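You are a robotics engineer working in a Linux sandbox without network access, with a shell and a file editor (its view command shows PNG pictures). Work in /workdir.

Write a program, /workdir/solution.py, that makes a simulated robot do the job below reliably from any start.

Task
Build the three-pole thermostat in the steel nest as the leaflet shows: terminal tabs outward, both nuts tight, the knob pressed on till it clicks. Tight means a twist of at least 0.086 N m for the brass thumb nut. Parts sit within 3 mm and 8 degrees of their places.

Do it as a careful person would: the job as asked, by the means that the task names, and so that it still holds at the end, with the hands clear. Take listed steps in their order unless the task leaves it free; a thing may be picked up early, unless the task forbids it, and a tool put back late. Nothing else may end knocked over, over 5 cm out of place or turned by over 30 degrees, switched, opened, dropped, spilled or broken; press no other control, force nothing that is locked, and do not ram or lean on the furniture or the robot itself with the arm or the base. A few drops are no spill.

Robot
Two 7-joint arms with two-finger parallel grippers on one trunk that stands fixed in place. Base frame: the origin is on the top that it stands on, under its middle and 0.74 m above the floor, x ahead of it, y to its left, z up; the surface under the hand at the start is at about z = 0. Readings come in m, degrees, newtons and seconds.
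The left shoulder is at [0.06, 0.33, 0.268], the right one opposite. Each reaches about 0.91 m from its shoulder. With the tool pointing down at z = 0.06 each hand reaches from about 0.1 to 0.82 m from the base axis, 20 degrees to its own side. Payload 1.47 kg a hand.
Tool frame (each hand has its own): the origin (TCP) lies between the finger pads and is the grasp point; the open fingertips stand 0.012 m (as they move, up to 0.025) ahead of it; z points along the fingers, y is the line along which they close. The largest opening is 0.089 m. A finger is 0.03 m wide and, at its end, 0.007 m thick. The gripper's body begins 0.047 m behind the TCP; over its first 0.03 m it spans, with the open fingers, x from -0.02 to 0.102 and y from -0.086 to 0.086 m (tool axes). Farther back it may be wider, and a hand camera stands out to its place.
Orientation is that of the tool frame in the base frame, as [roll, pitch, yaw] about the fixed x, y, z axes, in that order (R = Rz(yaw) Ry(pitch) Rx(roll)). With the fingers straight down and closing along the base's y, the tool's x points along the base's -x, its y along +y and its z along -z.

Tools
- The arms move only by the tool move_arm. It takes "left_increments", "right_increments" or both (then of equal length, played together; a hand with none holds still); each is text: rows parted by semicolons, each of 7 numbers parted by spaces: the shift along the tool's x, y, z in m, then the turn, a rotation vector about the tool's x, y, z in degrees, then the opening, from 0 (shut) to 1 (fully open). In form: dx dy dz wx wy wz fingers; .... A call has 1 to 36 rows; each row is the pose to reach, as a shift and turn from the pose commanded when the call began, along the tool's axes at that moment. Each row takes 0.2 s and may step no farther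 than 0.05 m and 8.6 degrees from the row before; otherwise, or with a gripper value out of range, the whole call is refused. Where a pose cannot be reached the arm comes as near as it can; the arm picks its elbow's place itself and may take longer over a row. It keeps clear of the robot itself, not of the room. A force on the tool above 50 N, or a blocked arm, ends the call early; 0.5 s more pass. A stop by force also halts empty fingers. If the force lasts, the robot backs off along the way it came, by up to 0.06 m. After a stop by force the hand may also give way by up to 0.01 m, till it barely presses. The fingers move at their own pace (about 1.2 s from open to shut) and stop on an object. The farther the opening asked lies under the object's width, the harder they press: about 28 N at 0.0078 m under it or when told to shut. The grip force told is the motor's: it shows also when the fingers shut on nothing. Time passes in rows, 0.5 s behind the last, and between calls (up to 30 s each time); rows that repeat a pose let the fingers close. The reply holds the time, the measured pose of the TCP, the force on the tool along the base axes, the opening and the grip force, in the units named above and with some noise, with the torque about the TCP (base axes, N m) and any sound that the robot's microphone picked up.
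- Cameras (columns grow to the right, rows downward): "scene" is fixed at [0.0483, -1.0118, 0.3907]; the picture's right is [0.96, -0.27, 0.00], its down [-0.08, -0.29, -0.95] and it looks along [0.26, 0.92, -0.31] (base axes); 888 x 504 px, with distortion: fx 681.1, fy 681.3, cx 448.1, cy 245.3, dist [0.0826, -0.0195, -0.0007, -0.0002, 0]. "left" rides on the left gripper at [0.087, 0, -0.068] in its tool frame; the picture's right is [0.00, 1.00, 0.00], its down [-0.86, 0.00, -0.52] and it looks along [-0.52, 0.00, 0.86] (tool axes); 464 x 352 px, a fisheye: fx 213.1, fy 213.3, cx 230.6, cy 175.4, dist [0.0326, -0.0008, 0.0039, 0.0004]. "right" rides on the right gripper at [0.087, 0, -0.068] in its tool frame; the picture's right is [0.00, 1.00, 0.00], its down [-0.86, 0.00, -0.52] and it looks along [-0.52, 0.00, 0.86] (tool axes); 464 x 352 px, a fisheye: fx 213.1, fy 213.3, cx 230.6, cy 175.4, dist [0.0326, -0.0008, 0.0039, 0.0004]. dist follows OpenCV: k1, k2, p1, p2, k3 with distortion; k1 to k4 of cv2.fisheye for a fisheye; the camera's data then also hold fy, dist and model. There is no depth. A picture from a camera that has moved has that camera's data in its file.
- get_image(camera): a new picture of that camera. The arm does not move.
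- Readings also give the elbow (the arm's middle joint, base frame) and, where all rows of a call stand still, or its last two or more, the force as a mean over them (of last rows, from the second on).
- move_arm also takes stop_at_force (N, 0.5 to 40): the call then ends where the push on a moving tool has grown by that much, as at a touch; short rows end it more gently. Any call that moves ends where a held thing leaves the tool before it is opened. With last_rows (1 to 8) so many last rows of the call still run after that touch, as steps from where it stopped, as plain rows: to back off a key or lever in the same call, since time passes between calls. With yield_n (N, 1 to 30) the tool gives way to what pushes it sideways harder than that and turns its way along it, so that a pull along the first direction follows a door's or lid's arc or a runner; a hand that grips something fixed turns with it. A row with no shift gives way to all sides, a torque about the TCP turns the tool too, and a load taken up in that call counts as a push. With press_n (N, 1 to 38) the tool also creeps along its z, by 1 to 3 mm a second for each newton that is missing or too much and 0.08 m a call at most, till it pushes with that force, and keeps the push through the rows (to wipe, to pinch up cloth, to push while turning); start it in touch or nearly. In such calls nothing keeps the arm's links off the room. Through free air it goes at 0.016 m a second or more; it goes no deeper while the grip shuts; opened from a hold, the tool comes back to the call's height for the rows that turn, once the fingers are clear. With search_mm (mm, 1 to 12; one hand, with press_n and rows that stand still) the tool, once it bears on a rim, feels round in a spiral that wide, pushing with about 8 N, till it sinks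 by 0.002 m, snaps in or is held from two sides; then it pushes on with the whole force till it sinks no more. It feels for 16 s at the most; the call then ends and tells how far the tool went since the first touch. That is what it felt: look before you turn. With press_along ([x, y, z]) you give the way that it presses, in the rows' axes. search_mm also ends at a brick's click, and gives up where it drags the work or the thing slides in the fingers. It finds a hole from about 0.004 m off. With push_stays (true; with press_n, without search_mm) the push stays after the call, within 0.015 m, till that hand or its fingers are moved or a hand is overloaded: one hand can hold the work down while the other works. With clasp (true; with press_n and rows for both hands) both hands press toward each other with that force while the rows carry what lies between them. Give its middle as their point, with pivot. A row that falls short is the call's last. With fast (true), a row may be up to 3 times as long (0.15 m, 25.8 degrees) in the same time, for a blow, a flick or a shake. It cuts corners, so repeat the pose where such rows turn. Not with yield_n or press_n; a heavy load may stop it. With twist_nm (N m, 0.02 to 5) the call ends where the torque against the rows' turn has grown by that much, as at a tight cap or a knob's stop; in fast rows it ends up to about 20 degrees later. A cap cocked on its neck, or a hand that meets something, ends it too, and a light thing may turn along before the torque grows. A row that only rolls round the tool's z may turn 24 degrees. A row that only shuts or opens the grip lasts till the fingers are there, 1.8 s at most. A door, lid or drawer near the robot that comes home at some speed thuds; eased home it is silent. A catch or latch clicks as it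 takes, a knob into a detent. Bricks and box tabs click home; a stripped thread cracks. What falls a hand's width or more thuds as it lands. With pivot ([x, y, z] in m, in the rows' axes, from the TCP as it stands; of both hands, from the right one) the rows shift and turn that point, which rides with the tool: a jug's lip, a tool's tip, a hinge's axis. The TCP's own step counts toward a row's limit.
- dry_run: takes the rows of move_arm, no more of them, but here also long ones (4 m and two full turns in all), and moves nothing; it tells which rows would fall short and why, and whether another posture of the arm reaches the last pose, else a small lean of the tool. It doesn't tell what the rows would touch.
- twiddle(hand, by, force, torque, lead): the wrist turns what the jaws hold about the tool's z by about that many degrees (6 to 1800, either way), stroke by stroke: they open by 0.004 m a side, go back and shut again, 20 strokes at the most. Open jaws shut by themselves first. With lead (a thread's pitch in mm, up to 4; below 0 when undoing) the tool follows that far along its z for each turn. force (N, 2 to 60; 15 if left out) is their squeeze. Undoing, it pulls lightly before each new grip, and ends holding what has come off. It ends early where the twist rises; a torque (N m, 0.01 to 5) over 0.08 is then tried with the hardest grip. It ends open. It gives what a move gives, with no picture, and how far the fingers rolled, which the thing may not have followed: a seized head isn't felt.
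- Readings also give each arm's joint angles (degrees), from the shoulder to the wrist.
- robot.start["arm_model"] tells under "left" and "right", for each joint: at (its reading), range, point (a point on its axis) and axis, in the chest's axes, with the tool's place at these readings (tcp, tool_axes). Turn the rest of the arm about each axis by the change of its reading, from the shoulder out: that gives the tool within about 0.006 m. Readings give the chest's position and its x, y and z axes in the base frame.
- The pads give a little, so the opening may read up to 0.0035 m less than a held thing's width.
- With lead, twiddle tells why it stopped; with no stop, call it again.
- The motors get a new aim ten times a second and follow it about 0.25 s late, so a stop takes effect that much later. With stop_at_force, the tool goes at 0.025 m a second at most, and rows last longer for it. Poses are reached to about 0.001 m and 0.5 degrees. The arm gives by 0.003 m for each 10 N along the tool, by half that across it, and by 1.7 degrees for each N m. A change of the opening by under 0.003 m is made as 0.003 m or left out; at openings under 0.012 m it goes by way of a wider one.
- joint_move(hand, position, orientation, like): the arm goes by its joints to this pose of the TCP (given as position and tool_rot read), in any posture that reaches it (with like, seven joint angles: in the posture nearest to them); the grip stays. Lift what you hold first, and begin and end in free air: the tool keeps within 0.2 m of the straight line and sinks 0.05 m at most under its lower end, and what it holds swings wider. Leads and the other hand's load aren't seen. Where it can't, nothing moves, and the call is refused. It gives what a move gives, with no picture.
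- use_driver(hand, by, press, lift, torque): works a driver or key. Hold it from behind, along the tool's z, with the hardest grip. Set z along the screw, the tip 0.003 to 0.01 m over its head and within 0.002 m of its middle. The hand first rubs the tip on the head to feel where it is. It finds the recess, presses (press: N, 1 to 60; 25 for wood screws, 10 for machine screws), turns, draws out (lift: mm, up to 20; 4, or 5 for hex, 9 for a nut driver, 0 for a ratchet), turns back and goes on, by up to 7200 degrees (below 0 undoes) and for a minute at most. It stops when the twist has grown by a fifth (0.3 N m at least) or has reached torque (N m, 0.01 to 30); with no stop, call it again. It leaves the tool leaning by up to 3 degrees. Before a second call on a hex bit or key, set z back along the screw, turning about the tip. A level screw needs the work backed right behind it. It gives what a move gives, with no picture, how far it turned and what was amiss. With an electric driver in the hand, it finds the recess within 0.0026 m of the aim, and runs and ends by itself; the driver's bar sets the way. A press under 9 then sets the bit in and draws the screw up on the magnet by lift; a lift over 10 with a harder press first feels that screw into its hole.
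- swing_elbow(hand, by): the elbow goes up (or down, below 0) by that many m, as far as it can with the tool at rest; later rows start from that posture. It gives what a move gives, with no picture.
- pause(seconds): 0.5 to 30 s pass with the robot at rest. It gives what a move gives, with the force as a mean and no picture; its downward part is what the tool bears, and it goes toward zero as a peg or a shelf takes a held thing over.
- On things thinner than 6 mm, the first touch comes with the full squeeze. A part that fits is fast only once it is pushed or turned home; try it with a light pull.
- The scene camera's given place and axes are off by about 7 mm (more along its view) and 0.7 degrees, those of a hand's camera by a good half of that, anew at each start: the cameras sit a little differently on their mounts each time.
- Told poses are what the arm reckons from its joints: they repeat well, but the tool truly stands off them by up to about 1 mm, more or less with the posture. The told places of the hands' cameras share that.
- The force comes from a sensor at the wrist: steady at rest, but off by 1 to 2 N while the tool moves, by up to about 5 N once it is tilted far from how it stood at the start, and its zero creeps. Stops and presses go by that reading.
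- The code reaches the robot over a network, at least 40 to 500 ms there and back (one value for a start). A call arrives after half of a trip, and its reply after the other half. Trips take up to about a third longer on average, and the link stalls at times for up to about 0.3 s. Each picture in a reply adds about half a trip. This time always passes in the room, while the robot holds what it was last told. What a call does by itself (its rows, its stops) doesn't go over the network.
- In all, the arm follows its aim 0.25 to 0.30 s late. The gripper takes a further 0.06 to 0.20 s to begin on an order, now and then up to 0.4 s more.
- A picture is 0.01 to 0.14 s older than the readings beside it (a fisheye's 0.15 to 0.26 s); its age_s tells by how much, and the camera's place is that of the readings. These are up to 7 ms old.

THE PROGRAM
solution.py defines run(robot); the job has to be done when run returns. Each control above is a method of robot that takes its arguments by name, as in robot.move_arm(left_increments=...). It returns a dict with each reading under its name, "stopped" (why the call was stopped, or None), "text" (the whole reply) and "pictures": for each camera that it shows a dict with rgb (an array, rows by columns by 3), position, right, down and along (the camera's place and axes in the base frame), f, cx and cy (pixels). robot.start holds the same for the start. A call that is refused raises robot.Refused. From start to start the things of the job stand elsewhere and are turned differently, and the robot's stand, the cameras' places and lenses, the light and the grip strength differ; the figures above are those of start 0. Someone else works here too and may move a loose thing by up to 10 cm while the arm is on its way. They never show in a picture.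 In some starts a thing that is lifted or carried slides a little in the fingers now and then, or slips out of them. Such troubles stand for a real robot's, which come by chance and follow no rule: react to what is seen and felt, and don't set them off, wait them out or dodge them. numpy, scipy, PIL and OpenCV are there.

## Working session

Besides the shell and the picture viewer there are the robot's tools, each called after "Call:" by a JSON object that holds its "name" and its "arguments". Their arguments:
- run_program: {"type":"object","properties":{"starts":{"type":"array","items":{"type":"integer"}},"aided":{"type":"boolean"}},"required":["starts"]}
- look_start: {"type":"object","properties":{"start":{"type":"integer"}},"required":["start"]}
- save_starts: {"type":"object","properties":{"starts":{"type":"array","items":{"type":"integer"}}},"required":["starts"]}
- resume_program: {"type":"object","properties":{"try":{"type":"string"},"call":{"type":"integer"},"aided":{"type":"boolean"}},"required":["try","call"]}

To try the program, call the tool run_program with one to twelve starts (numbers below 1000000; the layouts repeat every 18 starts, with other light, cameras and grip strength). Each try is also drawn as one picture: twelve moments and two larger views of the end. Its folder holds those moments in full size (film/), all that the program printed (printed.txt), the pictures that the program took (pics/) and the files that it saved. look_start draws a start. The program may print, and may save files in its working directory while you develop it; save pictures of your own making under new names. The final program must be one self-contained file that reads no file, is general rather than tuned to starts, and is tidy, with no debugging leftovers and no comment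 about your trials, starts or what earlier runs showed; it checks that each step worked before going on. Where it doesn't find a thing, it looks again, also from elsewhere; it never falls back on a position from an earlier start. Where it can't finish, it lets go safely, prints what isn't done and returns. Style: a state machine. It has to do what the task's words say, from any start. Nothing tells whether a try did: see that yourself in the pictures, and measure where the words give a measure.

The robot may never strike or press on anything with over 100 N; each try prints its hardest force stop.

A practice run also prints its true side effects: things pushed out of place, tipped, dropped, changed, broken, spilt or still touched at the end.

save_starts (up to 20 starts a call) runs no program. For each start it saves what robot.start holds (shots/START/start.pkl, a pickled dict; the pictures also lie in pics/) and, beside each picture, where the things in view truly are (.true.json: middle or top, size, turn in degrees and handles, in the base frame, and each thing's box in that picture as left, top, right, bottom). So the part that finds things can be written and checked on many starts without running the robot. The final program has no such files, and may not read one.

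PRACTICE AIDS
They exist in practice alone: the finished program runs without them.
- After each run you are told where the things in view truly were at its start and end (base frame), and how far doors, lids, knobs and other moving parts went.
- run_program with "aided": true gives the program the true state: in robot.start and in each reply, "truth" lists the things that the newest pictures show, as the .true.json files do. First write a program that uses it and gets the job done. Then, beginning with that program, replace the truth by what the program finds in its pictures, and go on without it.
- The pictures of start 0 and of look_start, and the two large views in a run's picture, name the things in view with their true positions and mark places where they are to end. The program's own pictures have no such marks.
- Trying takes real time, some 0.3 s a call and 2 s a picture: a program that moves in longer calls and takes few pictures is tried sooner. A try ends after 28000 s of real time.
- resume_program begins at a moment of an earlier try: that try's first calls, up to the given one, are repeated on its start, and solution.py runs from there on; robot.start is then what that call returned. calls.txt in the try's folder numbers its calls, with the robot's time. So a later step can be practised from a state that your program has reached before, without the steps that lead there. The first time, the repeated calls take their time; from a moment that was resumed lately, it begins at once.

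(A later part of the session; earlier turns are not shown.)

```bash
cd /workdir/dev; cat job.py
```

```text
from bench import *
from collections import Counter

MOST_TRIES = {"orient": 5, "search": 36, "approach": 20, "align": 14, "insert": 7, "check": 8, "tighten": 4, "click": 4,
              "inspect": 16, "recover": 12}
HOVER = 12.0
PECKING_RADII = (1.1, 1.8, 0.8, 2.4)
NUT_TORQUE, NUT_LEVEL, THREAD_PITCH, LEAST_RUN, LONGEST_RUN = 0.14, 5.5, 0.8, 1950, 3300
KNOB_PUSHES = (12, 21, 29, 36, 42, 47)


class Job:
    """The state machine: each state is a method that returns the next one."""

    def __init__(self, robot):
        self.link = Link(robot)
        self.arms = [Arm(self.link, name) for name in ("left", "right")]
        self.bench, self.todo, self.tries = Bench(self.arms), list(STEPS), Counter()
        self.overviews = [(arm, arm.view_of(arm.first_picture)) for arm in self.arms]
        self.uncalibrated, self.arm, self.plan = list(self.arms), self.arms[0], None
        self.hints, self.offset, self.seat, self.source = [], frame(), frame(), frame()
        self.mishaps, self.given_up = 0, False

    def run(self, state):
        while state:
            self.tries[state.__name__] += 1
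            if self.tries[state.__name__] > MOST_TRIES.get(state.__name__, np.inf):
                state = self.report if self.given_up else self.give_up
            log("==", state.__name__, self.todo[0].name if self.todo else "")  #dev
            DEV["state"] = state.__name__  #dev
            try:
                state = state()
            except Trouble as trouble:
                print(f"{state.__name__}: {trouble}")
                log("TROUBLE", trouble)  #dev
                state = self.recover

    @property
    def step(self):
        return self.todo[0]

    def park(self, arm):
        if not arm.parked:
            self.bench.space(arm, travelling=True).travel(arm.chain.forward(arm.rest), FULL_OPENING)
            arm.parked = True

    def bring(self, arm, goal, opening):
        """Clear the other arm away and take this one to the goal."""
        self.park(self.bench.other(arm))
        self.arm = arm
        self.bench.shunned.append((arm, goal))
        self.bench.space(arm, travelling=True).travel(goal, opening)
        self.bench.shunned.pop()

    def orient(self):
        """Find the nest and the leaflet, whose side tells which way round the thermostat is built."""
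        views = [view for _, view in self.overviews]
        nest = find_nest(views)
        layout = nest and find_leaflet(views, nest)
        if layout:
            self.bench.lay_out(*layout)
            return self.calibrate
        for arm in self.arms:
            arm.turn_wrist(-40 * np.sign(arm.rest[6]))
            self.overviews.append((arm, arm.look()))
        return self.orient

    def calibrate(self):
        """Measure a camera's mount from the fingers' outline against the bright nest."""
        bench, nest = self.bench, self.bench.nest
        arm = min(self.uncalibrated, key=lambda arm: np.linalg.norm(arm.pose[:3, 3] - nest.place))
        self.bring(arm, bench.over_nest(arm, 250), FULL_OPENING)
        view, mount = arm.look(), arm.mount
        if len(self.uncalibrated) == 2:
            seen = (find_nest([view]) or nest).pose
            nest.pose = seen @ frame(yaw=180 * (apart(seen, nest.pose)[1] > 90))
            bench.take_in(arm, view)
        self.bring(arm, bench.over_nest(arm, 50), FULL_OPENING)
        bench.shunned.append((arm, arm.aim))
        close_view = arm.calibrate(nest.solids)
        views = [view for owner, view in self.overviews if owner is arm] + [view, close_view]
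        for view in views:
            view.pose = view.tool @ arm.mount
        found = fit(views[-2:], NEST.solids, nest.pose, (5, 5, 0.01, 0.01, 0.01, 2))
        log("nest", to_twist(inv(nest.pose) @ found.pose), found.quality)  #dev
        if found.quality < 0.5:
            arm.mount = mount
            raise Trouble("the nest is not where it was seen")
        nest.pose = found.pose
        if len(self.uncalibrated) == 2:
            bench.loose = []
        for view in views[:-1]:
            bench.take_in(arm, view)
        self.uncalibrated.remove(arm)
        bench.shunned.clear()
        return self.calibrate if self.uncalibrated else self.choose

    def choose(self):
        """Plan how to fetch the next part."""
        if self.given_up or not self.todo:
            return self.withdraw
        bench = self.bench
        log(show(bench.loose))  #dev
        if is_near(bench.nest.place, bench.suspects, NEST_RADIUS):
            return self.inspect
        crowding = [thing for thing in bench.parts if bench.from_nest(thing.place) < NEST_RADIUS
                    and (thing.fallen or thing.kind in (BRACKET, NUT, KNOB))]
        due = [thing for thing in bench.parts if thing.kind is self.step.kind]
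        self.plan = bench.plan(self.step, crowding) or bench.plan(self.step, due)
        if due and not self.plan:
            bench.shunned.clear()
        return self.approach if self.plan else self.inspect if bench.suspects else self.search

    def search(self):
        """Look at the nearest stretch of the bench that has not been seen well."""
        bench = self.bench
        self.hints = self.hints or bench.expect(self.step.kind)
        spot, height = bench.next_spot(self.hints)
        viewpoint = bench.viewpoint(spot, height, 7.0 * self.tries["search"])
        log("search", spot, height, viewpoint is not None)  #dev
        if viewpoint:
            self.bring(*viewpoint, FULL_OPENING)
            view = self.arm.look()
            bench.take_in(self.arm, view)
            bench.add_suspects(self.arm, view, self.step.kind)
            bench.suspects.sort(key=lambda place: -min(np.linalg.norm(place - hint) for hint in self.hints))
            log("suspects", np.round(bench.suspects).tolist())  #dev
        return self.choose

    def inspect(self):
        """Look at a doubtful place from three sides, to learn what is there and how it lies."""
        bench, spot, views = self.bench, self.bench.suspects.pop(), []
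        nearest = max(65, 1.6 * self.step.kind.reach)
        while len(views) < 3 and (viewpoint := bench.close_up(spot, nearest, [view.eye for view in views])):
            self.bring(*viewpoint, FULL_OPENING)
            views.append(self.arm.look())
            bench.take_in(self.arm, views[-1])
        bench.study(spot, self.step.kind, views)
        return self.choose

    def doubt(self, thing):
        """Have the place of a thing inspected next."""
        self.bench.suspects.append(np.array([*thing.middle[:2], max(0, thing.cloud[:, 2].min())]))
        return self.inspect

    def approach(self):
        """Hover over the part and look at it from near by."""
        plan, arm, bench = self.plan, self.plan.arm, self.bench
        tool = plan.thing.pose @ plan.hold
        rise = max(plan.thing.cloud[:, 2].max() + 25, 52) - lowest(placed(hand_volume(plan.opening), tool))
        log("plan", arm.name, show([plan.thing]), plan.grip and plan.grip[1:], plan.opening, "cost", plan.cost, plan.turn, to_twist(plan.goal), "leans", *[np.degrees(np.arctan2(T[2, 0], -T[2, 2])).round() for T in (tool, plan.goal @ plan.hold)])  #dev
        self.bring(arm, drawn_back(tool, rise), plan.opening)
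        if plan.thing.fallen:
            self.source = plan.goal
            if not bench.still_lies(plan.thing, arm.look()):
                return self.doubt(plan.thing)
            return self.grasp if plan.grip else self.drag
        thing = bench.take_in(arm, arm.look(), plan.thing)
        log("shown", show([thing] if thing else []), thing and getattr(thing, "info", None))  #dev
        if not thing:
            self.hints = [plan.thing.place, *(self.hints or bench.expect(self.step.kind))]
            bench.forget(plan.thing.place, 130)
            return self.doubt(plan.thing) if bench.is_upset(plan.thing.place, 25) else self.choose
        if not bench.is_clear(thing):
            return self.doubt(thing)
        self.plan, self.source = bench.plan(self.step, [thing]), thing.pose
        if not self.plan:
            return self.choose
        distance, angle = apart(thing.pose @ self.plan.hold, tool)
        if self.plan.arm is not arm or distance > 12 or angle > 20:
            return self.approach
        return self.grasp if self.plan.grip else self.drag

    def miss(self, kind, place):
        """Note that a part has gone astray near this place."""
        self.bench.upset(kind, place * (1, 1, 0))
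        self.hints = []

    def drag(self):
        """Draw a part out of a place that is too cramped to grip it there."""
        plan, arm = self.plan, self.arm
        arm.feel(raised(plan.thing.pose @ plan.hold, -3), 3, step=3)
        arm.follow(line(arm.aim, frame(plan.goal[:3, 3] - plan.thing.place) @ arm.aim, 2.5), press_n=3)
        arm.aim = arm.pose
        self.bench.shunned.append((arm, arm.aim))
        arm.go(raised(arm.aim, 50))
        self.bench.take_away(plan.thing)
        self.miss(plan.thing.kind, plan.thing.place)
        return self.doubt(Thing(plan.thing.kind, plan.goal))

    def grasp(self):
        plan, arm = self.plan, self.arm
        tool = plan.thing.pose @ plan.hold
        arm.opening = plan.opening
        arm.go(drawn_back(tool, max(0, (arm.aim - tool)[2, 3])))
        depth = plan.thing.cloud[:, 2].max() - lowest(placed(hand_volume(plan.opening), tool))
        arm.go(drawn_back(tool, max(0, depth) + 4))
        blocked = arm.feel(tool, 9, step=3) and apart(arm.pose, tool)[0] > 2.5
        if not blocked:
            arm.grip(0)
        log("width", arm.width, "tool off", to_twist(inv(tool) @ arm.pose))  #dev
        if blocked or abs(arm.width - plan.grip.width + 0.5) > 2.5:
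            self.bench.shunned.append((arm, tool))
            self.bench.take_away(plan.thing)
            self.miss(plan.thing.kind, plan.thing.place)
            raise Trouble(f"the fingers did not get hold of the {plan.thing.kind.name}")
        aside = (inv(arm.pose) @ plan.thing.pose - inv(plan.hold))[:3, 3] * (1, 0, 1)
        arm.load = Thing(plan.thing.kind, frame(aside) @ inv(plan.hold))
        self.bench.take_away(plan.thing)
        self.mishaps = 0
        return self.carry

    def locate_load(self, view):
        arm = self.arm
        held = find_load(view, arm.load, arm.width, solids_of(self.bench.assembly + self.bench.loose))
        log("held", to_twist(inv(view.tool) @ held.pose @ inv(arm.load.pose)), held.quality, held.count)  #dev
        if held.quality > 0.35:
            arm.load.pose = inv(view.tool) @ held.pose

    def carry(self):
        arm, plan = self.arm, self.plan
        self.bring(arm, raised(plan.goal @ inv(arm.load.pose), 50 if plan.turn is None else self.step.entry + HOVER), 0)
        self.make_sure_of_load()
        return self.set_down if plan.turn is None else self.align

    def make_sure_of_load(self):
        if self.arm.width < self.plan.grip.width - 4:
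            raise Trouble(f"the {self.arm.load.kind.name} has left the fingers")

    def locate_seat(self, view, part_pose):
        base = self.bench.fitted(self.step.base)[0]
        self.offset = self.bench.register(view, base, placed(self.step.kind.solids, part_pose))
        self.seat = self.offset @ base.pose @ self.step.seat @ frame(yaw=self.plan.turn)

    def align(self):
        """See how the part sits in the fingers and where its seat is, and bring the one over the other."""
        arm, step = self.arm, self.step
        view = arm.look()
        self.make_sure_of_load()
        self.locate_load(view)
        self.locate_seat(view, view.tool @ arm.load.pose)
        error = to_twist(inv(self.seat) @ view.tool @ arm.load.pose)
        log("correction", error)  #dev
        if np.linalg.norm(error[:2]) < 2.5 and np.linalg.norm(error[3:]) < 2:
            return self.insert
        arm.go(raised(self.seat @ inv(arm.load.pose), step.entry + HOVER))
        return self.align

    def height_of_load(self):
        return (inv(self.seat) @ self.arm.pose @ self.arm.load.pose)[2, 3]

    def touch(self, aside):
        """Lift the part a little and lower it, shifted aside, till it bears; returns its height over the seat."""
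        arm, height = self.arm, self.height_of_load()
        tool, lift = self.seat @ inv(arm.load.pose) @ frame(aside), np.clip(self.step.entry + HOVER - height, 0, 5)
        arm.move([raised(arm.aim, lift), raised(tool, height + lift)])
        lifted = self.height_of_load() - height  #dev
        arm.feel(raised(tool, -10), 6)
        first = self.height_of_load()  #dev
        height = (inv(self.seat) @ arm.press(8) @ arm.load.pose)[2, 3]
        log("touch", aside[:2], "lift %.1f: %.1f %.1f %.1f" % (lifted, first, height, self.height_of_load()), "off", (inv(self.seat) @ arm.pose @ arm.load.pose)[:2, 3], "F", arm.force)  #dev
        self.make_sure_of_load()
        return height

    def insert(self):
        """Lower the part into its seat; while it lands on the rim, try again a little to each side."""
        arm, step, attempt = self.arm, self.step, self.tries["insert"] - 1
        self.link.sounds.clear()
        if step.kind in (TERMINAL, BRIDGE, NUT):
            slide = self.touch(3 * (-1) ** attempt * Y) - step.entry
            arm.load.pose = frame(slide * Z) @ arm.load.pose
        ring = rot(Z, np.array([0, 120, 240, 60, 180, 300]) + 30 * attempt) @ X * PECKING_RADII[attempt % 4]
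        for aside in (np.zeros(3), *ring):
            if self.touch(aside) < step.short + min(3.0, (step.entry - step.short) / 2):
                return self.tighten if step.kind is NUT else self.release
        arm.go(raised(arm.aim, step.entry + HOVER - self.height_of_load()))
        if attempt == 2:
            return self.put_aside
        return self.align

    def turn_nut(self, way, **options):
        """Twiddle one way till something stops it; returns what that was and how far the fingers rolled.
        Each run begins at a level where the fingers clear the bracket and still reach a nut that is right down."""
        arm, grip, stopped, rolled = self.arm, self.step.grip, None, 0.0
        level = self.bench.seat(self.step)[2, 3] + NUT_LEVEL + fingertip(grip.width)
        while not stopped and rolled < LONGEST_RUN:
            arm.grip(grip.width + self.step.release)
            arm.aim = arm.pose
            arm.go(raised(arm.aim, level - arm.aim[2, 3]))
            log("level", arm.pose[2, 3] - level)  #dev
            stopped = arm.use("twiddle", by=1800 * way, lead=THREAD_PITCH * way, **options)
            rolled += max(abs(self.link.latest.get("fingers rolled", 0)), 100)
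        arm.opening = arm.width
        log("rolled", rolled)  #dev
        return stopped or "", rolled

    def tighten(self):
        """Run the nut down its thread till the wrist feels the torque; undo one that binds or does not take."""
        arm, plan = self.arm, self.plan
        arm.load = None
        stopped, rolled = self.turn_nut(1, torque=NUT_TORQUE)
        if "torque" in stopped and rolled > LEAST_RUN:
            return self.release
        if "come off" not in self.turn_nut(-1)[0]:
            return self.tighten
        arm.grip(0)
        if arm.feel(raised(arm.aim, HOVER + 2), 4):
            return self.tighten
        arm.load = Thing(NUT, inv(plan.hold))
        self.plan = plan._replace(turn=plan.turn + yaw_of(inv(self.seat) @ arm.pose @ arm.load.pose))
        return self.turn_over if "torque" not in stopped and self.bench.is_upset(self.source[:3, 3]) else self.align

    def turn_over(self):
        """A nut that has fallen and does not take lies on its other face, which looks the same."""
        self.arm.load.pose, self.source = self.arm.load.pose @ OTHER_FACE, self.source @ OTHER_FACE
        self.plan = self.plan._replace(goal=self.plan.goal @ OTHER_FACE, hold=inv(self.arm.load.pose))
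        return self.put_aside

    def release(self):
        arm, step = self.arm, self.step
        arm.grip(self.plan.grip.width + step.release)
        arm.load = None
        arm.go(raised(arm.aim, step.kind.height - self.plan.grip.tip + 12))
        return self.click if step.kind is KNOB else self.check

    def click(self):
        """Press on the knob with shut fingers, harder and harder, till it snaps home."""
        arm = self.arm
        top = self.seat @ self.plan.hold
        top[:3, 3] = apply(self.seat, (0, 0, KNOB.height + fingertip(0)))
        arm.opening = 0
        arm.go(raised(top, 12))
        arm.grip(0)
        zero = arm.force
        arm.feel(raised(top, -6), 4)
        for push in KNOB_PUSHES:
            force = arm.force - zero
            shift = frame((force[0] / 3.5, force[1] / 3.5, (force[2] - push - 3 * self.tries["click"] + 3) / 2.6))
            if self.link.heard("snap") or arm.follow(line(arm.aim, shift @ arm.aim, 1.5) + [shift @ arm.aim] * 2):
                break
            log("push", push, arm.force - zero, (arm.pose - top)[:3, 3])  #dev
        arm.go(raised(arm.aim, 45))
        arm.opening = 60
        arm.go(raised(top, 18))
        return self.check if self.link.heard("snap") else self.click

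    def check(self):
        """See that the part sits in its seat; in doubt look again from elsewhere, then take it up anew."""
        arm, step, bench = self.arm, self.step, self.bench
        view = arm.look()
        self.locate_seat(view, self.seat)
        others = placed(solids_of(bench.assembly), self.offset)
        found = max((fit([view], step.kind.solids, raised(self.seat, height), (0.4, 0.4, 2, 1, 1, 2), others,
                         reaches=(5, 3, 2, 2)) for height in (0, 3, 6)), key=lambda found: found.quality)
        log("seated", to_twist(inv(self.seat) @ found.pose), found.quality, found.count)  #dev
        if found.quality > 0.45 and abs((inv(self.seat) @ found.pose)[2, 3]) < min(3.2, 0.55 * step.entry):
            return self.go_on
        log("NOT SEATED")  #dev
        if self.tries["check"] % 2 or step.kind in (NUT, KNOB):
            arm.go(raised(arm.aim, max(10, 118 - arm.aim[2, 3])))
            arm.turn_wrist(-35 * np.sign(arm.joints[6]))
            return self.check
        if found.quality < 0.45:
            self.miss(step.kind, self.seat[:3, 3])
            raise Trouble(f"the {step.kind.name} is not in its seat")
        self.plan = self.plan._replace(thing=Thing(step.kind, found.pose), opening=self.plan.grip.width + step.release)
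        return self.grasp

    def go_on(self):
        """Count the part to the assembly and turn to the next step."""
        step, bench = self.todo.pop(0), self.bench
        bench.assembly.append(Thing(step.kind, bench.seat(step)))
        bench.shunned.clear()
        bench.suspects.clear()
        self.tries.clear()
        self.hints = []
        return self.choose

    def put_aside(self):
        """Change the plan so that the held part goes to a free place, or else back to where it was taken."""
        self.bench.shunned.append((self.arm, self.plan.goal @ self.plan.hold))
        goal = next(self.bench.free_places(self.plan, self.source[:3, :3]), self.source)
        self.plan = self.plan._replace(goal=goal, turn=None)
        return self.carry

    def set_down(self):
        """Put the part on a free place, to be taken anew."""
        arm, plan = self.arm, self.plan
        tool = plan.goal @ inv(arm.load.pose)
        arm.feel(raised(tool, HOVER + 3), 6, step=5)
        arm.feel(raised(tool, -5), 5)
        if (arm.pose - tool)[2, 3] > 9 and self.mishaps < 5:
            raise Trouble(f"the place for the {arm.load.kind.name} is not free")
        arm.grip(plan.opening)
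        thing, arm.load = Thing(arm.load.kind, plan.goal), None
        thing.fallen = thing.kind.settled([thing.pose])[0] > 0
        if not thing.fallen:
            thing.pose = frame(thing.place * (1, 1, 0) + Z * thing.cloud[:, 2].min(), yaw_of(thing.pose))
        if plan.thing.fallen or thing.fallen:
            self.miss(thing.kind, thing.place)
        self.bench.loose.append(thing)
        return self.doubt(thing) if thing.fallen else self.choose

    def recover(self):
        """With a part in the fingers try again, then put it aside, then put it down; else let go and survey."""
        arm = self.arm
        if not self.bench.assembly:
            return self.report if self.given_up else self.orient
        if arm.load and arm.width > self.plan.grip.width - 4:
            self.mishaps += 1
            arm.grip(0)
            if self.mishaps < 5:
                self.bench.space(arm, travelling=True).lift(LEVELS[1])
                return self.carry if self.mishaps == 1 else self.put_aside
            held = arm.aim @ arm.load.pose
            self.plan = self.plan._replace(goal=arm.load.kind.resting(held[:3, 3] * (1, 1, 0), held[:3, :3]))
            return self.set_down
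        if arm.load:
            self.miss(arm.load.kind, arm.pose[:3, 3])
            self.bench.shunned.clear()
            arm.load = None
        arm.grip(arm.width + 5)
        self.bench.space(arm, travelling=True).lift(LEVELS[2])
        arm.grip(FULL_OPENING)
        if self.given_up or not self.todo:
            return self.withdraw
        return self.calibrate if self.uncalibrated else self.survey

    def survey(self):
        """Look at what has happened. The capsule only lies in its seat, so a falling part may have knocked it out."""
        bench, view = self.bench, self.arm.look()
        over_nest = bench.from_nest(view.tool[:3, 3]) < NEST_RADIUS
        if over_nest and bench.assembly[-1].kind is CAPSULE and not bench.stays_seated(view):
            self.miss(CAPSULE, bench.assembly.pop().place)
            self.todo.insert(0, step_for(CAPSULE))
        bench.take_in(self.arm, view)
        bench.add_suspects(self.arm, view, self.step.kind)
        log("suspects", np.round(bench.suspects).tolist())  #dev
        return self.choose

    def give_up(self):
        self.given_up, self.mishaps = True, 1
        self.tries = Counter(recover=6)
        return self.recover

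    def withdraw(self):
        self.park(self.arm)
        return self.report

    def report(self):
        print("Not done: " + ", ".join(step.name for step in self.todo) if self.todo else "The thermostat is built.")


def run(robot):
    DEV["file"] = open("log.txt", "w")  #dev
    job = Job(robot)
    DEV["job"] = job  #dev
    job.run(job.orient)
```

```bash
cd /workdir/dev; cat find.py
```

```text
from parts import *
from dataclasses import dataclass
from functools import cached_property
from scipy import ndimage

FLOOR = -1
SURE, AWAY_FROM_HOME = 0.62, 0.85


class Probes:
    """Groups of points, each with the material that a picture should show there and a weight."""

    def __init__(self, groups):
        points, materials, weights = zip(*groups)
        self.groups, self.points = groups, np.concatenate(points)
        self.sizes = np.array([len(p) for p in points])
        self.starts = np.cumsum(self.sizes) - self.sizes
        self.material = np.repeat(materials, self.sizes)
        self.weights = np.array(weights) / sum(weights)

    def fewer(self, stride):
        return Probes([(points[::stride], material, weight) for points, material, weight in self.groups])

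    def score(self, likeness, seen):
        """From 0 to 1, how well all groups are borne out; what is out of sight counts as doubtful."""
        share = np.add.reduceat(np.where(seen, likeness, 0.35), self.starts, axis=-1) / self.sizes
        return np.exp(np.log(0.06 + 0.94 * share) @ self.weights)


def square_grid(centre, size, cell):
    """A level grid that reaches so many cells to each side of the centre."""
    ticks = np.arange(-size, size + 1) * cell
    return centre + np.stack([*np.meshgrid(ticks, ticks), np.zeros((len(ticks),) * 2)], -1)


def thinned(points, count):
    return points[np.random.default_rng(0).permutation(len(points))[:count]]


def probes_from_above(solids):
    """Probes on the faces that the solids turn upward, the largest first, and on the floor all round them."""
    radius = np.linalg.norm(surface(solids, 5)[:, :2], axis=1).max() + 10
    ticks, cell = np.linspace(-radius, radius, 120, retstep=True)
    grid = np.stack([*np.meshgrid(ticks, ticks), np.full((120, 120), 10.0)], -1)
    eye = np.array([0, 0, 4000.0])
    rays = unit(grid - eye).reshape(-1, 3)
    depth, _, number = cast(solids, eye, rays)
    points, number = (eye + depth[:, None] * rays).reshape(grid.shape), number.reshape(120, 120)
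    faces = []
    for i, solid in enumerate(solids):
        inset = ndimage.distance_transform_edt(number == i) * cell
        area = np.sum(number == i) * cell ** 2
        if solid.material != UNKNOWN and area > 35:
            face = points[inset > min(2.0, 0.45 * inset.max())]
            faces.append((thinned(face, int(np.clip(0.8 * area ** 0.5, 4, 30))), solid.material, area ** 0.4))
    away, (rows, columns) = ndimage.distance_transform_edt(number < 0, return_indices=True)
    points[..., 2] = points[rows, columns, 2]
    halo = points[(away * cell > 4.5) & (away * cell < 8.5)]
    sectors = np.array_split(halo[np.argsort(np.arctan2(halo[:, 1], halo[:, 0]))], 6)
    weight = sum(face[2] for face in faces) / 7
    return Probes(sorted(faces, key=lambda face: -face[2]) + [(thinned(s, 8), FLOOR, weight) for s in sectors])


class Kind:
    """One sort of thing. It looks the same when turned by 'period' degrees (0: by any angle). 'whole' is its
    model with a colour also for the sides, which show well only when it has fallen over."""

    def __init__(self, name, solids, period, count=1, home="mat", rests=((180, 0),)):
        self.name, self.solids, self.period, self.count = name, solids, period, count
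        self.rests = [rot(X, tilt) @ rot(Z, turn) for tilt, turn in ((0, 0), *rests)]
        self.tilts = np.unique([0, 180, *(tilt for tilt, _ in rests)])
        self.whole = [s._replace(material=solids[0].material) if s.material == UNKNOWN else s for s in solids]
        self.home = MATERIALS.index(home)
        self.cloud = surface(solids, 4.0)
        self.radius = np.linalg.norm(self.cloud[:, :2], axis=1).max()
        self.height, self.small = self.cloud[:, 2].max(), self.radius < 30
        self.middle = Z * np.average([s.pose[2, 3] for s in solids], weights=[np.prod(s.half) for s in solids])
        self.reach = np.linalg.norm(self.cloud - self.middle, axis=1).max()

    def resting(self, place, rotation):
        """The pose with this rotation in which it touches the floor, with its middle over the place."""
        offset = rotation @ self.middle * (1, 1, 0) + Z * np.min(self.cloud @ rotation[2])
        return frame(place - offset, rotation=rotation)

    def settled(self, rotations):
        """The tilt at which the thing comes to rest when it is let go in each of the rotations."""
        levers, ups = self.cloud - self.middle, np.array(rotations)[:, 2, :3]
        for _ in range(160):
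            foot = levers[np.argmin(ups @ levers.T, axis=1)]
            ups = unit(ups + 0.04 * unit(foot - dot(foot, ups)[:, None] * ups))
        return self.tilts[np.searchsorted(self.tilts, np.degrees(np.arccos(ups[:, 2])) - 6)]

    @cached_property
    def probes(self):
        return probes_from_above(self.solids)


@dataclass(eq=False)
class Thing:
    """A thing at its place; 'score' tells how surely it was seen there and 'pixel' how finely.
    A fallen thing does not stand upright on the mat or in a tray."""
    kind: Kind
    pose: np.ndarray
    score: float = 1.0
    pixel: float = 9.0
    fallen: bool = False

    @property
    def place(self):
        return self.pose[:3, 3]

    @property
    def middle(self):
        return apply(self.pose, self.kind.middle)

    @property
    def solids(self):
        return placed(self.kind.solids, self.pose)

    @property
    def cloud(self):
        return apply(self.pose, self.kind.cloud)


def solids_of(things):
    return [solid for thing in things for solid in thing.solids]


def floor_under(places, trays):
    """The height and material of what bears a thing at each place."""
    height, material = np.zeros(places.shape[:-1]), np.full(places.shape[:-1], MAT)
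    for tray in trays:
        bottom = tray.kind.solids[0]
        inside = np.all(abs(apply(inv(tray.pose), places)[..., :2]) < bottom.half[:2], axis=-1)
        height[inside], material[inside] = TRAY_FLOOR, bottom.material
    return height, material


class Scan:
    """A view told apart into materials, less the pixels that known solids cover."""

    def __init__(self, view, known):
        self.view, self.rays = view, view.rays(2)
        self.free = np.ones(view.rgb.shape[:2], bool)
        self.cover(view.hand + known)
        colours = view.rgb[::2, ::2][(self.rays[..., 2] < -0.6) & self.free[::2, ::2]]
        green = colours[colours[:, 1] > 1.08 * colours[:, [0, 2]].max(1)]
        mat = np.median(green, axis=0) if len(green) > 200 else PALETTE[MAT] - 6
        tint = np.log((cv2.GaussianBlur(view.rgb, (0, 0), 0.6) + 6) / (mat + 6)).astype(np.float32) @ TO_TINT.T
        misfit = np.stack([np.sum(((tint - m) / s) ** 2, -1) for m, s in zip(TINT_MEAN, TINT_SPREAD)])
        misfit[UNKNOWN] = 14
        likeness = np.exp(-0.25 * (misfit - misfit.min(0)))
        self.likeness = np.array([(layer + cv2.dilate(layer, np.ones((3, 3)))) / 2 for layer in likeness])

    def cover(self, solids):
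        hit = cast(solids, self.view.eye, self.rays.reshape(-1, 3))[2].reshape(self.rays.shape[:2]) >= 0
        self.free &= cv2.resize(hit.astype(np.uint8), self.free.shape[::-1], interpolation=cv2.INTER_NEAREST) == 0

    def read(self, points, material):
        """How much the points look like their materials, and which of them are seen at all."""
        pixels, inside = self.view.project(points)
        u, v = (np.where(inside, pixels[..., k] + 0.5, 0).astype(int) for k in (0, 1))
        return self.likeness[material, v, u], inside & self.free[v, u]

    def shows(self, points, reach):
        """Which of the points lie in plain view, steeply below the camera and within the reach."""
        offsets = points - self.view.eye
        distance = np.linalg.norm(offsets, axis=-1)
        return self.read(points, MAT)[1] & (distance < reach) & (offsets[..., 2] < -0.55 * distance)

    def scores(self, probes, places, yaw, floors):
        """How well the probes are borne out at each of the places."""
        points, halo = places[:, None] + probes.points @ rot(Z, yaw).T, probes.material == FLOOR
        likeness, seen = self.read(points, np.where(halo, floors[:, None], probes.material))
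        points[..., 2] = places[:, 2:]
        low, low_seen = self.read(points[:, halo], floors[:, None])
        likeness[:, halo] = np.maximum(likeness[:, halo] * seen[:, halo], low * low_seen)
        seen[:, halo] &= low_seen
        return probes.score(likeness, seen)

    def colour(self, thing, trays):
        """How well the colours bear out a thing; one away from where its kind is kept counts less."""
        floors = floor_under(thing.place[None], trays)[1]
        score = self.scores(thing.kind.probes, thing.place[None], yaw_of(thing.pose), floors)[0]
        return score * (1 if floors[0] == thing.kind.home else AWAY_FROM_HOME)

    def candidates(self, kind, trays, reach):
        """Poses where the colours suit the kind, the likeliest first."""
        (face, material, _), eye = kind.probes.groups[0], self.view.eye
        step = np.clip(kind.radius / 10, 1.8, 6)
        grid = square_grid(eye, int(min(reach, 1.5 * eye[2]) / step), step)
        grid[..., 2], floors = floor_under(grid, trays)
        likeness, seen = self.read(grid + Z * face[0, 2], material)
        size = 2 * int(np.linalg.norm(face[:, :2], axis=1).min() / step) + 1
        chosen = cv2.dilate((seen & (likeness > 0.5)).astype(np.uint8), np.ones((size, size))) > 0
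        chosen[chosen] = self.shows(grid[chosen] + Z * face[0, 2], reach)
        places, floors = grid[chosen], floors[chosen]
        yaws = np.arange(0, max(kind.period, 1), 15 if kind.small else 10, dtype=float)
        for probes, stride, most in ((kind.probes.fewer(3), 2, 120 * kind.count), (kind.probes, 1, None)):
            if not len(places):
                return []
            scores = np.array([self.scores(probes, places, yaw, floors) for yaw in yaws[::stride]])
            order = np.argsort(-scores.max(0))[:most]
            places, floors, scores = places[order], floors[order], scores[:, order]
        best, found = scores.max(0) * np.where(floors == kind.home, 1, AWAY_FROM_HOME), []
        while best.max() > 0.45 and len(found) < kind.count + 3:
            i = np.argmax(best)
            found.append(frame(places[i], yaws[np.argmax(scores[:, i])]))
            best[np.linalg.norm(places - places[i], axis=1) < 0.8 * kind.radius + 6] = 0
        return found

    def bare(self, points, supports):
        """How much the points look like the mat or the support behind them, and which of them are seen at all."""
        behind = cast(solids_of(supports), self.view.eye, unit(points - self.view.eye).reshape(-1, 3))[1]
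        return self.read(points, behind.reshape(points.shape[:-1]))

    def patches(self, kind, supports, reach):
        """Places that show something of the kind's size and material, however it may lie."""
        eye, bulk = self.view.eye, kind.solids[0]
        grid = square_grid(eye * (1, 1, 0) + 8 * Z, int(min(reach / 1.5, eye[2])), 1.5)
        shown = self.shows(grid, reach) & (self.bare(grid, supports)[0] < 0.4)
        labels, count = ndimage.label(ndimage.binary_opening(shown, np.ones((4, 4))))
        blobs = [grid[labels == i] for i in range(1, count + 1)]
        face = np.prod(np.sort(2 * bulk.half)[1:]) / 1.5 ** 2
        rays = unit(np.reshape([blob.mean(0) - eye for blob in blobs if 0.3 < len(blob) / face < 5
                                and self.read(blob, bulk.material)[0].mean() > 0.35], (-1, 3)))
        return eye + rays * (cast(solids_of(supports), eye, rays)[0] + 8 / rays[:, 2])[:, None] - 6 * Z

    def overlaps(self, kind, poses, centre, cell, play, supports):
        """How much of the picture each pose explains, for each shift of up to 'play' cells along y and x."""
        eye, size = self.view.eye, int(1.5 * kind.reach / cell)
        grid, rays, result = square_grid(centre, size + play, cell), unit(square_grid(centre, size, cell) - eye), []
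        floor, seen = self.bare(grid, supports)
        gains = {s.material: (self.read(grid, s.material)[0] - floor) * seen for s in kind.whole}
        for pose in poses:
            solids = placed(kind.whole, pose)
            depth, material, number = (a.reshape(rays.shape[:2]) for a in cast(solids, eye, rays.reshape(-1, 3)))
            upward = np.zeros(number.shape, bool)
            for i, solid in enumerate(solids):
                upward[number == i] = normals_of(solid, eye + (depth[..., None] * rays)[number == i])[:, 2] > 0.5
            layers = [(gain, upward & (material == key)) for key, gain in gains.items()]
            layers.append(((0.6 - 0.9 * floor) * seen, (number >= 0) & ~upward))
            result.append(sum(cv2.matchTemplate(gain.astype(np.float32), mask.astype(np.float32), cv2.TM_CCORR)
                              for gain, mask in layers))
        return np.array(result) * cell ** 2

    def examine(self, kind, pose, trays):
        """The thing of this kind that best fits the picture near the pose, scored by its colours and outline."""
        pixel = np.linalg.norm(pose[:3, 3] - self.view.eye) / self.view.focal[0]
        wide = np.clip(kind.radius / 8 / pixel, 3, 10)
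        if kind.small:
            pose = matched([self], kind, [pose @ frame(yaw=yaw) for yaw in range(0, kind.period or 1, 10)], 8, trays)[0]
        found = fit([self.view], kind.solids, pose, (3, 3, 0.01, 0.01, 0.01, 6 if kind.period else 0.01),
                    solids_of(trays), reaches=(round(wide), round(0.6 * wide + 1), 3, 2))
        thing = Thing(kind, found.pose, pixel=pixel)
        thing.score = self.colour(thing, trays) ** 0.65 * found.quality ** 0.35
        thing.info = round(self.colour(thing, trays), 2), round(found.quality, 2), int(found.count)  #dev
        return thing

    def things(self, kinds, trays, reach, guesses=()):
        """The things of these kinds that the view shows; the surest claims its pixels first."""
        found, accepted = [self.examine(thing.kind, thing.pose, trays) for thing in guesses], []
        for kind in kinds:
            found += [self.examine(kind, pose, trays) for pose in self.candidates(kind, trays, reach)]
        self.rejected = found  #dev
        colours = [self.colour(thing, trays) for thing in found]
        for thing, colour in sorted(zip(found, colours), key=lambda pair: -pair[0].score * pair[0].kind.radius ** 0.08):
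            if thing.score > SURE and self.colour(thing, trays) > 0.8 * colour:
                accepted.append(thing)
                self.cover(thing.solids[1:] if thing.kind.name.endswith("tray") else thing.solids)
        return accepted


def matched(scans, kind, poses, reach, supports, rises=(0,)):
    """The poses, each shifted as suits it best; the one that explains most of the pictures comes first."""
    centre, view = apply(poses[0], kind.middle), scans[0].view
    cell = max(0.6 * np.linalg.norm(centre - view.eye) / view.focal[0], kind.radius / 30)
    play, totals = int(reach / cell) + 1, 0
    for scan in scans:
        overlaps, ray = scan.overlaps(kind, poses, centre, cell, play, supports), centre - scan.view.eye
        steps = np.round(np.outer(rises, ray[1::-1]) / ray[2] / cell).astype(int)
        totals = totals + np.stack([np.roll(overlaps, step, axis=(1, 2)) for step in steps], 1)
    options = []
    for pose, total in zip(poses, totals):
        level, row, column = np.unravel_index(np.argmax(total), total.shape)
        options.append((total.max(), frame(((column - play) * cell, (row - play) * cell, rises[level])) @ pose))
    return [pose for _, pose in sorted(options, key=lambda option: -option[0])]


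def find_anyhow(scans, kinds, spot, supports, others):
    """The thing near the spot that best fits all the scans, in whatever way it lies."""
    views, options = [scan.view for scan in scans], []

    def best_after(kind, seeds):
        for seed in seeds:
            about = frame(apply(seed, kind.middle))
            found = fit(views, kind.whole, seed, (2, 2, 2, 8, 8, 8), others, about, (5, 4, 3, 3, 2, 2))
            area = np.sum([scan.overlaps(kind, [found.pose], about[:3, 3], kind.reach / 30, 0, supports)
                           for scan in scans])
            options.append((Thing(kind, found.pose, found.quality), max(area, 1), found.count + 1))
        things, areas, counts = zip(*options)
        merits = [thing.score / 2 - 0.06 * (tilt_of(thing.pose) > 120) for thing in things]
        return things[np.argmax(np.divide(areas, max(areas)) + np.divide(counts, 2 * max(counts)) + merits)]

    for kind in kinds:
        for rest in kind.rests:
            yaws = range(0, 360 if abs(rest[2, 2]) < 0.99 else kind.period or 1, 15)
            poses = [kind.resting(spot, rot(Z, yaw) @ rest) for yaw in yaws]
            seeds = matched(scans, kind, poses, 12 + kind.radius / 2, supports, (-8, -4, 0, 4, 9))
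            best = best_after(kind, seeds[:2 if kind.small else 6])
    turns = [rot(X, flip) @ rot(Z, turn) for flip in (0, 180) for turn in range(0, best.kind.period or 1, 90)]
    middle = best.kind.middle
    return best_after(best.kind, [best.pose @ frame(middle - turn @ middle, rotation=turn) for turn in turns])
```

```bash
cd /workdir/dev; cat /tmp/sub.py tbig.py tstate.py xbig.py tany.py; cat tools.py | head -50; cat ls.sh /tmp/stat.py /tmp/pics.py
```

```text
def sub(path, pairs):
    s=open(path).read()
    for a,b in pairs:
        assert s.count(a)==1, (path, s.count(a), a[:70])
        s=s.replace(a,b)
    open(path,'w').write(s)
def between(path, start, end, new):
    s=open(path).read(); a=s.index(start); b=s.index(end,a) if end else len(s)
    open(path,'w').write(s[:a]+new+s[b:])
from tstate import *
from multiprocessing import Pool
def work(a):
    n,seed=a; rng=np.random.default_rng(seed)
    DEV['save']=False; r=Fake(n); r.swings=0; r.width=0; j=Test(r); j.n=n; j.notes=[]; DEV['job']=j; j.orient(); b=j.bench
    out=[]
    for kind in (BODY,YOKE,BRACKET,BRACKET):
        old=[t for t in b.loose if t.kind is kind][0]; b.loose.remove(old)
        for rest in kind.rests[1:2]:
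            for _ in range(400):
                u=rng.uniform(0,1); p=(old.place*u+b.nest.place*(1-u)+rng.normal(0,35,3))*(1,1,0); p[2]=floor_under(p[None],b.trays)[0][0]
                th=Thing(kind,kind.resting(p,rot(Z,rng.uniform(0,360))@rest),fallen=True)
                if gaps([s for s in solids_of(b.loose)+b.fixed_solids],th.cloud+0.5*Z,5).min()>0: break
            b.loose.append(th); t0=time.time(); first=th; steps=[]; b.upsets=[]
            for k in range(4):
                plan=b.plan_to_right(th)
                if not plan: steps.append('NONE'); break
                steps.append(tell(plan).split(' goal')[0])
                b.loose.remove(th); th=Thing(kind,plan.goal,fallen=True); b.loose.append(th); b.upset(kind,th.place)
                end=kind.settled([plan.goal])[0]
                if end==0: break
                up=plan.goal[2,:3].copy(); up=np.r_[unit(up[:2])*np.sin(np.radians(end)),np.cos(np.radians(end))]
                R=Rotation.align_vectors([Z],[plan.goal[:3,:3]@up])[0].as_matrix()@plan.goal[:3,:3]
                th.pose=kind.resting(apply(plan.goal,kind.middle)*(1,1,0),R)
            b.loose.remove(th)
            out.append('%2d %s t%.0f at %s: %s %.0fs'%(n,kind.name[:4],tilt_of(first.pose),first.place[:2].round(),' | '.join(steps),time.time()-t0))
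        if kind is BRACKET: b.loose.append(old)
    return out
if __name__=='__main__':
    with Pool(2) as p:
        for o in p.imap(work,[(int(n),int(n)) for n in sys.argv[1:]]): print('\n'.join(o),flush=True)
from fake import *
def state(n,path):
    DEV['save']=False; r=Fake(n%18); r.swings=0; r.width=0; j=Test(r); j.n=n%18; j.notes=[]; DEV['job']=j; j.orient(); b=j.bench
    v=restore('/workdir/runs/%s.pkl'%path); b.loose=v.loose; b.assembly=v.assembly; return j,b
lean=lambda T: np.degrees(np.arctan2(T[2,0],-T[2,2]))
def tell(plan): return plan and '%s%.0f w%s %.0f>%.0f t%.0f goal %s y%.0f'%(plan.arm.name[0],plan.cost,plan.grip and plan.grip.width,lean(plan.thing.pose@plan.hold),lean(plan.goal@plan.hold),tilt_of(plan.goal),plan.goal[:2,3].round(),yaw_of(plan.goal))
from job import *
DROPS = {}
MOST_TRIES["search"] = 12
class Dropper(Job):
    def carry(self):
        arm, bench, rng = self.arm, self.bench, self.rng
        if DROPS.get(self.step.name) and arm.load.kind is self.step.kind and self.plan.turn is not None:
            DROPS[self.step.name] -= 1
            log("DONE", self.step.name, dict(self.tries)); self.tries.clear()
            tool = self.plan.goal @ inv(arm.load.pose)
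            way = (self.source[:3, 3] - self.plan.goal[:3, 3]) * (1, 1, 0); far = np.linalg.norm(way); way = rot(Z, rng.uniform(-15, 15)) @ way / far
            d = rng.uniform(0, min(far, 230))
            top = max(t.cloud[:, 2].max() for t in bench.assembly)
            low = max(rng.choice([55, 100]), top + 12 if d < 170 else 0)
            tool = frame(way * (d + 20)) @ tool
            tool = raised(tool, low - lowest(placed(arm.load.solids, tool)))
            self.bring(arm, tool, 0)
            arm.opening = min(arm.width + rng.choice([2, 4, 10]), FULL_OPENING)
            log("DROPPING", self.step.name, round(d), low, arm.aim[:3, 3])
            arm.move(line(arm.aim, frame(-way * 40) @ arm.aim @ frame(yaw=rng.uniform(-15, 15)), 16))
            arm.grip(0)
            raise Trouble("let go on purpose")
        return super().carry()
    def go_on(self):
        log("DONE", self.step.name, dict(self.tries))
        return super().go_on()
    def give_up(self):
        log("give_up", self.step.name, dict(self.tries))
        return super().give_up()
def run(robot):
    DEV["file"] = open("log.txt", "w"); DEV["most"] = 3600
    job = Dropper(robot); DEV["job"] = job
    job.rng = rng = np.random.default_rng(int(robot.start["right_joint angles"][0] * 10) % 1000 + 11)
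    DROPS.update({"switch body": 2, "yoke": 1, "capsule": 1, "bracket": 2})
    job.todo = job.todo[:-3]
    job.run(job.orient)
from dropdata import *
from multiprocessing import Pool
import sys
def work(c):
    kind=KINDS[c['name']]; views=[restore(f) for f in c['near'] or [c['fell']]]; v=views[-1]
    trays=[t for t in v.loose if t.kind in TRAYS]
    near=[t for t in v.loose if t.kind not in TRAYS and t.score>0.85 and np.linalg.norm(t.place-c['p'])>16+0.5*kind.radius]
    supports=trays+v.assembly; others=solids_of(near)
    rng=np.random.default_rng(1); t0=time.time()
    spot=c['p']+rng.uniform(-4,4,3); spot[2]=c['truth']['foot_top_z'][0]*1000+rng.uniform(-3,3)
    kinds=[k for k in PARTS if k.solids[0].material==kind.solids[0].material and k is not BODY]
    th=find_anyhow([Scan(w,others) for w in views],kinds,spot,supports,others+solids_of(supports))
    mid=(kind.cloud.max(0)+kind.cloud.min(0))/2
    txt='%s %s true %d got %s %.0f off %s q %.2f views %d %.0fs'%(c['tag'],c['name'][:4],c['truth']['tilt'],th.kind.name[:4],tilt_of(th.pose),(apply(th.pose,mid)-c['p']).round(1),th.score,len(views),time.time()-t0)
    ims=[overlay(w,th.solids,others+solids_of(supports),150) for w in views]
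    while len(ims)<3: ims.append(np.zeros_like(ims[0]))
    cv2.putText(ims[0],c['tag'],(2,12),0,0.45,(255,255,255),1)
    return txt,ims,(c['tag'],th.kind.name,th.pose,th.score,c['near'][-1] if c['near'] else c['fell'])
if __name__=='__main__':
    cv2.setNumThreads(1)
    cs=[c for c in cases() if c['name'] in sys.argv[1].split(',')]
    with Pool(2) as p: R=p.map(work,cs)
    for t,*_ in R: print(t)
    pickle.dump([r[2] for r in R],open('/tmp/any_%s.pkl'%sys.argv[1][:4],'wb'))
    cv2.imwrite('/tmp/o.png',grid([i for _,ims,_ in R for i in ims],12))
from kinds import *
import pickle, json, glob, time
np.set_printoptions(precision=2,suppress=True,linewidth=190)
KINDS={k.name:k for k in TRAYS+PARTS}
OFF=dict(terminal=(0,5,0),capsule=(0,-2.5,0))
def poses(things):
    out=[]
    for t in things:
        k=t['name'].split()[-1]
        if k in KINDS: out.append((k,frame((t['centre'][0]*1000,t['centre'][1]*1000,t['foot_top_z'][0]*1000),t['yaw'])@frame(OFF.get(k,(0,0,0)))))
    return out
def layout(n):
    seen={}
    for c in ('scene','left','right'):
        for t in json.load(open(f'/workdir/shots/{n%18}/pics/000_{c}.true.json'))['things']: seen[(t['name'],tuple(t['centre']))]=t
    return poses(seen.values())
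def campose(p):
    u,_,vt=np.linalg.svd(np.array([p["right"],p["down"],p["along"]],float).T)
    return frame(np.array(p["position"],float)*1000,rotation=u@vt)
def start_view(n,h):
    s=pickle.load(open(f'/workdir/shots/{n}/start.pkl','rb'))
    T=frame(np.array(s[h+'_position'])*1000,rotation=Rotation.from_euler('xyz',s[h+'_tool_rot'],degrees=True).as_matrix())
    return View(s['pictures'][h],T,inv(T)@campose(s['pictures'][h]),finger_model(88.9)+knuckle_model(88.9))
def restore(path):
    d=pickle.load(open(path,'rb')); v=View.__new__(View); v.__dict__.update(d)
    v.rgb=(cv2.imdecode(v.rgb,1) if v.rgb.ndim<3 else v.rgb).astype(np.float32)
    v.hand=[Solid(*s) for s in d.get('hand',d.get('fingers'))]
    K=dict(KINDS,nest=NEST)
    for k in ('load','assembly','loose'):
        if k in d: setattr(v,k,[Thing(K[n],*r) for n,*r in d[k]])
    for k in ('furniture','other'):
        if k in d: setattr(v,k,[Solid(*s) for s in d[k]])
    return v
def overlay(v,solids,others=(),n=480):
    E=visible_edges(v,solids,others); s,wt=measure(v,E,2)
    px,_=v.project(surface(solids,5))
    lo=px.min(0)-10; hi=px.max(0)+10; zoom=n/max(hi-lo); lo=(lo+hi)/2-n/zoom/2; px,_=v.project(E.point)
    im=cv2.warpAffine(v.rgb,np.array([[1/zoom,0,lo[0]],[0,1/zoom,lo[1]]]),(n,n),flags=cv2.INTER_CUBIC|cv2.WARP_INVERSE_MAP)
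    im=(255*(im.clip(0,255)/255)**0.7).astype(np.uint8)
    for i,a in enumerate((px-lo)*zoom if len(s) else []):
        cv2.circle(im,(int(a[0]*16),int(a[1]*16)),16,(0,255,255) if abs(s[i])<1 and wt[i]>0.1 else (255,0,0),-1,cv2.LINE_AA,4)
    return np.ascontiguousarray(im[::-1,::-1,::-1])
def grid(ims,w):
    ims=list(ims)
    while len(ims)%w: ims.append(np.zeros_like(ims[0]))
    return np.vstack([np.hstack(ims[i:i+w]) for i in range(0,len(ims),w)])
#!/bin/bash
# ls.sh RUN_startN FROM TO : stray log
awk -v a=${2:-0} -v b=${3:-9999} '$1>=a && $1<=b' /workdir/runs/$1/log.txt | grep "studied\|TROUBLE\|tilted\|DROP\|plan.*\*\|plan.*None\|give_up\|leant\| rolled \| lies \[\|suspects \[\[\|NOT SEATED\|width.*off${X:+\|$X}" | grep -v "width 1[04].[0-9]0 \|width 9.[89]\|width 13.9\|~ twiddle" | sed 's/array//; s/  */ /g; s/^ \([0-9]*\) [0-9.]* /\1 /; s/stopped in row.*left the tool.*/LEFT TOOL/' | cut -c1-${W:-165}
import re,glob,collections,sys,numpy as np
rows=collections.defaultdict(list); lifts=[]; F=[]
for f in sorted(glob.glob('/workdir/runs/%s_start*/log.txt'%sys.argv[1])):
    cur=None; notes=[]; cnt=collections.Counter()
    for l in open(f):
        m=re.search(r'== (\w+) (.*)',l)
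        if m:
            state,step=m.group(1),m.group(2).strip(); cnt[state]+=1
            if state=='insert': cur=[]; rows[re.sub(r' \d','',step) if not step.startswith('terminal') else ('term_mid' if step[-1] in '56' else 'term')].append(cur)
        m=re.search(r'touch \[.*?\] lift (\S+): (\S+) (\S+) (\S+) off .* F \[(.*)\]',l)
        if m: cur.append(float(m.group(3))); lifts.append(float(m.group(1))); F.append([float(x) for x in m.group(5).split()])
        if 'TROUBLE' in l: notes.append('%s %s@%s: %s'%(step,state,l.split()[0],l.split('TROUBLE')[1].strip()[:60]))
        if 'NOT SEATED' in l: notes.append(step+' NOT SEATED')
        m=re.search(r'rolled (\d+)',l)
        if m and '~' not in l and not 2050<int(m.group(1))<2450: notes.append('rolled '+m.group(1))
        m=re.search(r'true load off \[(.*?)\]',l)
        if m and state=='align' and abs(float(m.group(1).split()[2]))>1.6: notes.append('slide %s %s'%(step[:4],m.group(1).split()[2]))
    print(f.split('/')[3][4:],{k:cnt[k] for k in('search','approach','align','set_down','inspect') if cnt[k]},notes)
for k,v in rows.items():
    n=collections.Counter(len(r) for r in v); last=[r[-1] for r in v if r]
    print('%-12s'%k,dict(sorted(n.items())),'last',np.percentile(last,[0,50,100]).round(1),'first',np.percentile([r[0] for r in v if r],[0,50,100]).round(1), [r for r in v if len(r)>4][:4])
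print('lift',np.percentile([x for x in lifts if x>1.2],[0,5,50,95,100]).round(1),'Fz',np.percentile(np.array(F)[:,2],[0,5,50,95,100]).round(1))
import sys; sys.path.insert(0,'/workdir/dev')
from tools import *
ims=[]
for p in sys.argv[2:]:
    f=glob.glob('/workdir/runs/%s*.pkl'%p)[0]; v=restore(f); im=np.ascontiguousarray((255*(v.rgb/255)**0.75).astype(np.uint8)[::-1,::-1,::-1])
    cv2.putText(im,p[4:],(5,345),0,0.5,(255,255,255),1); ims.append(im)
cv2.imwrite('/tmp/a.png',grid(ims,int(sys.argv[1])))
```

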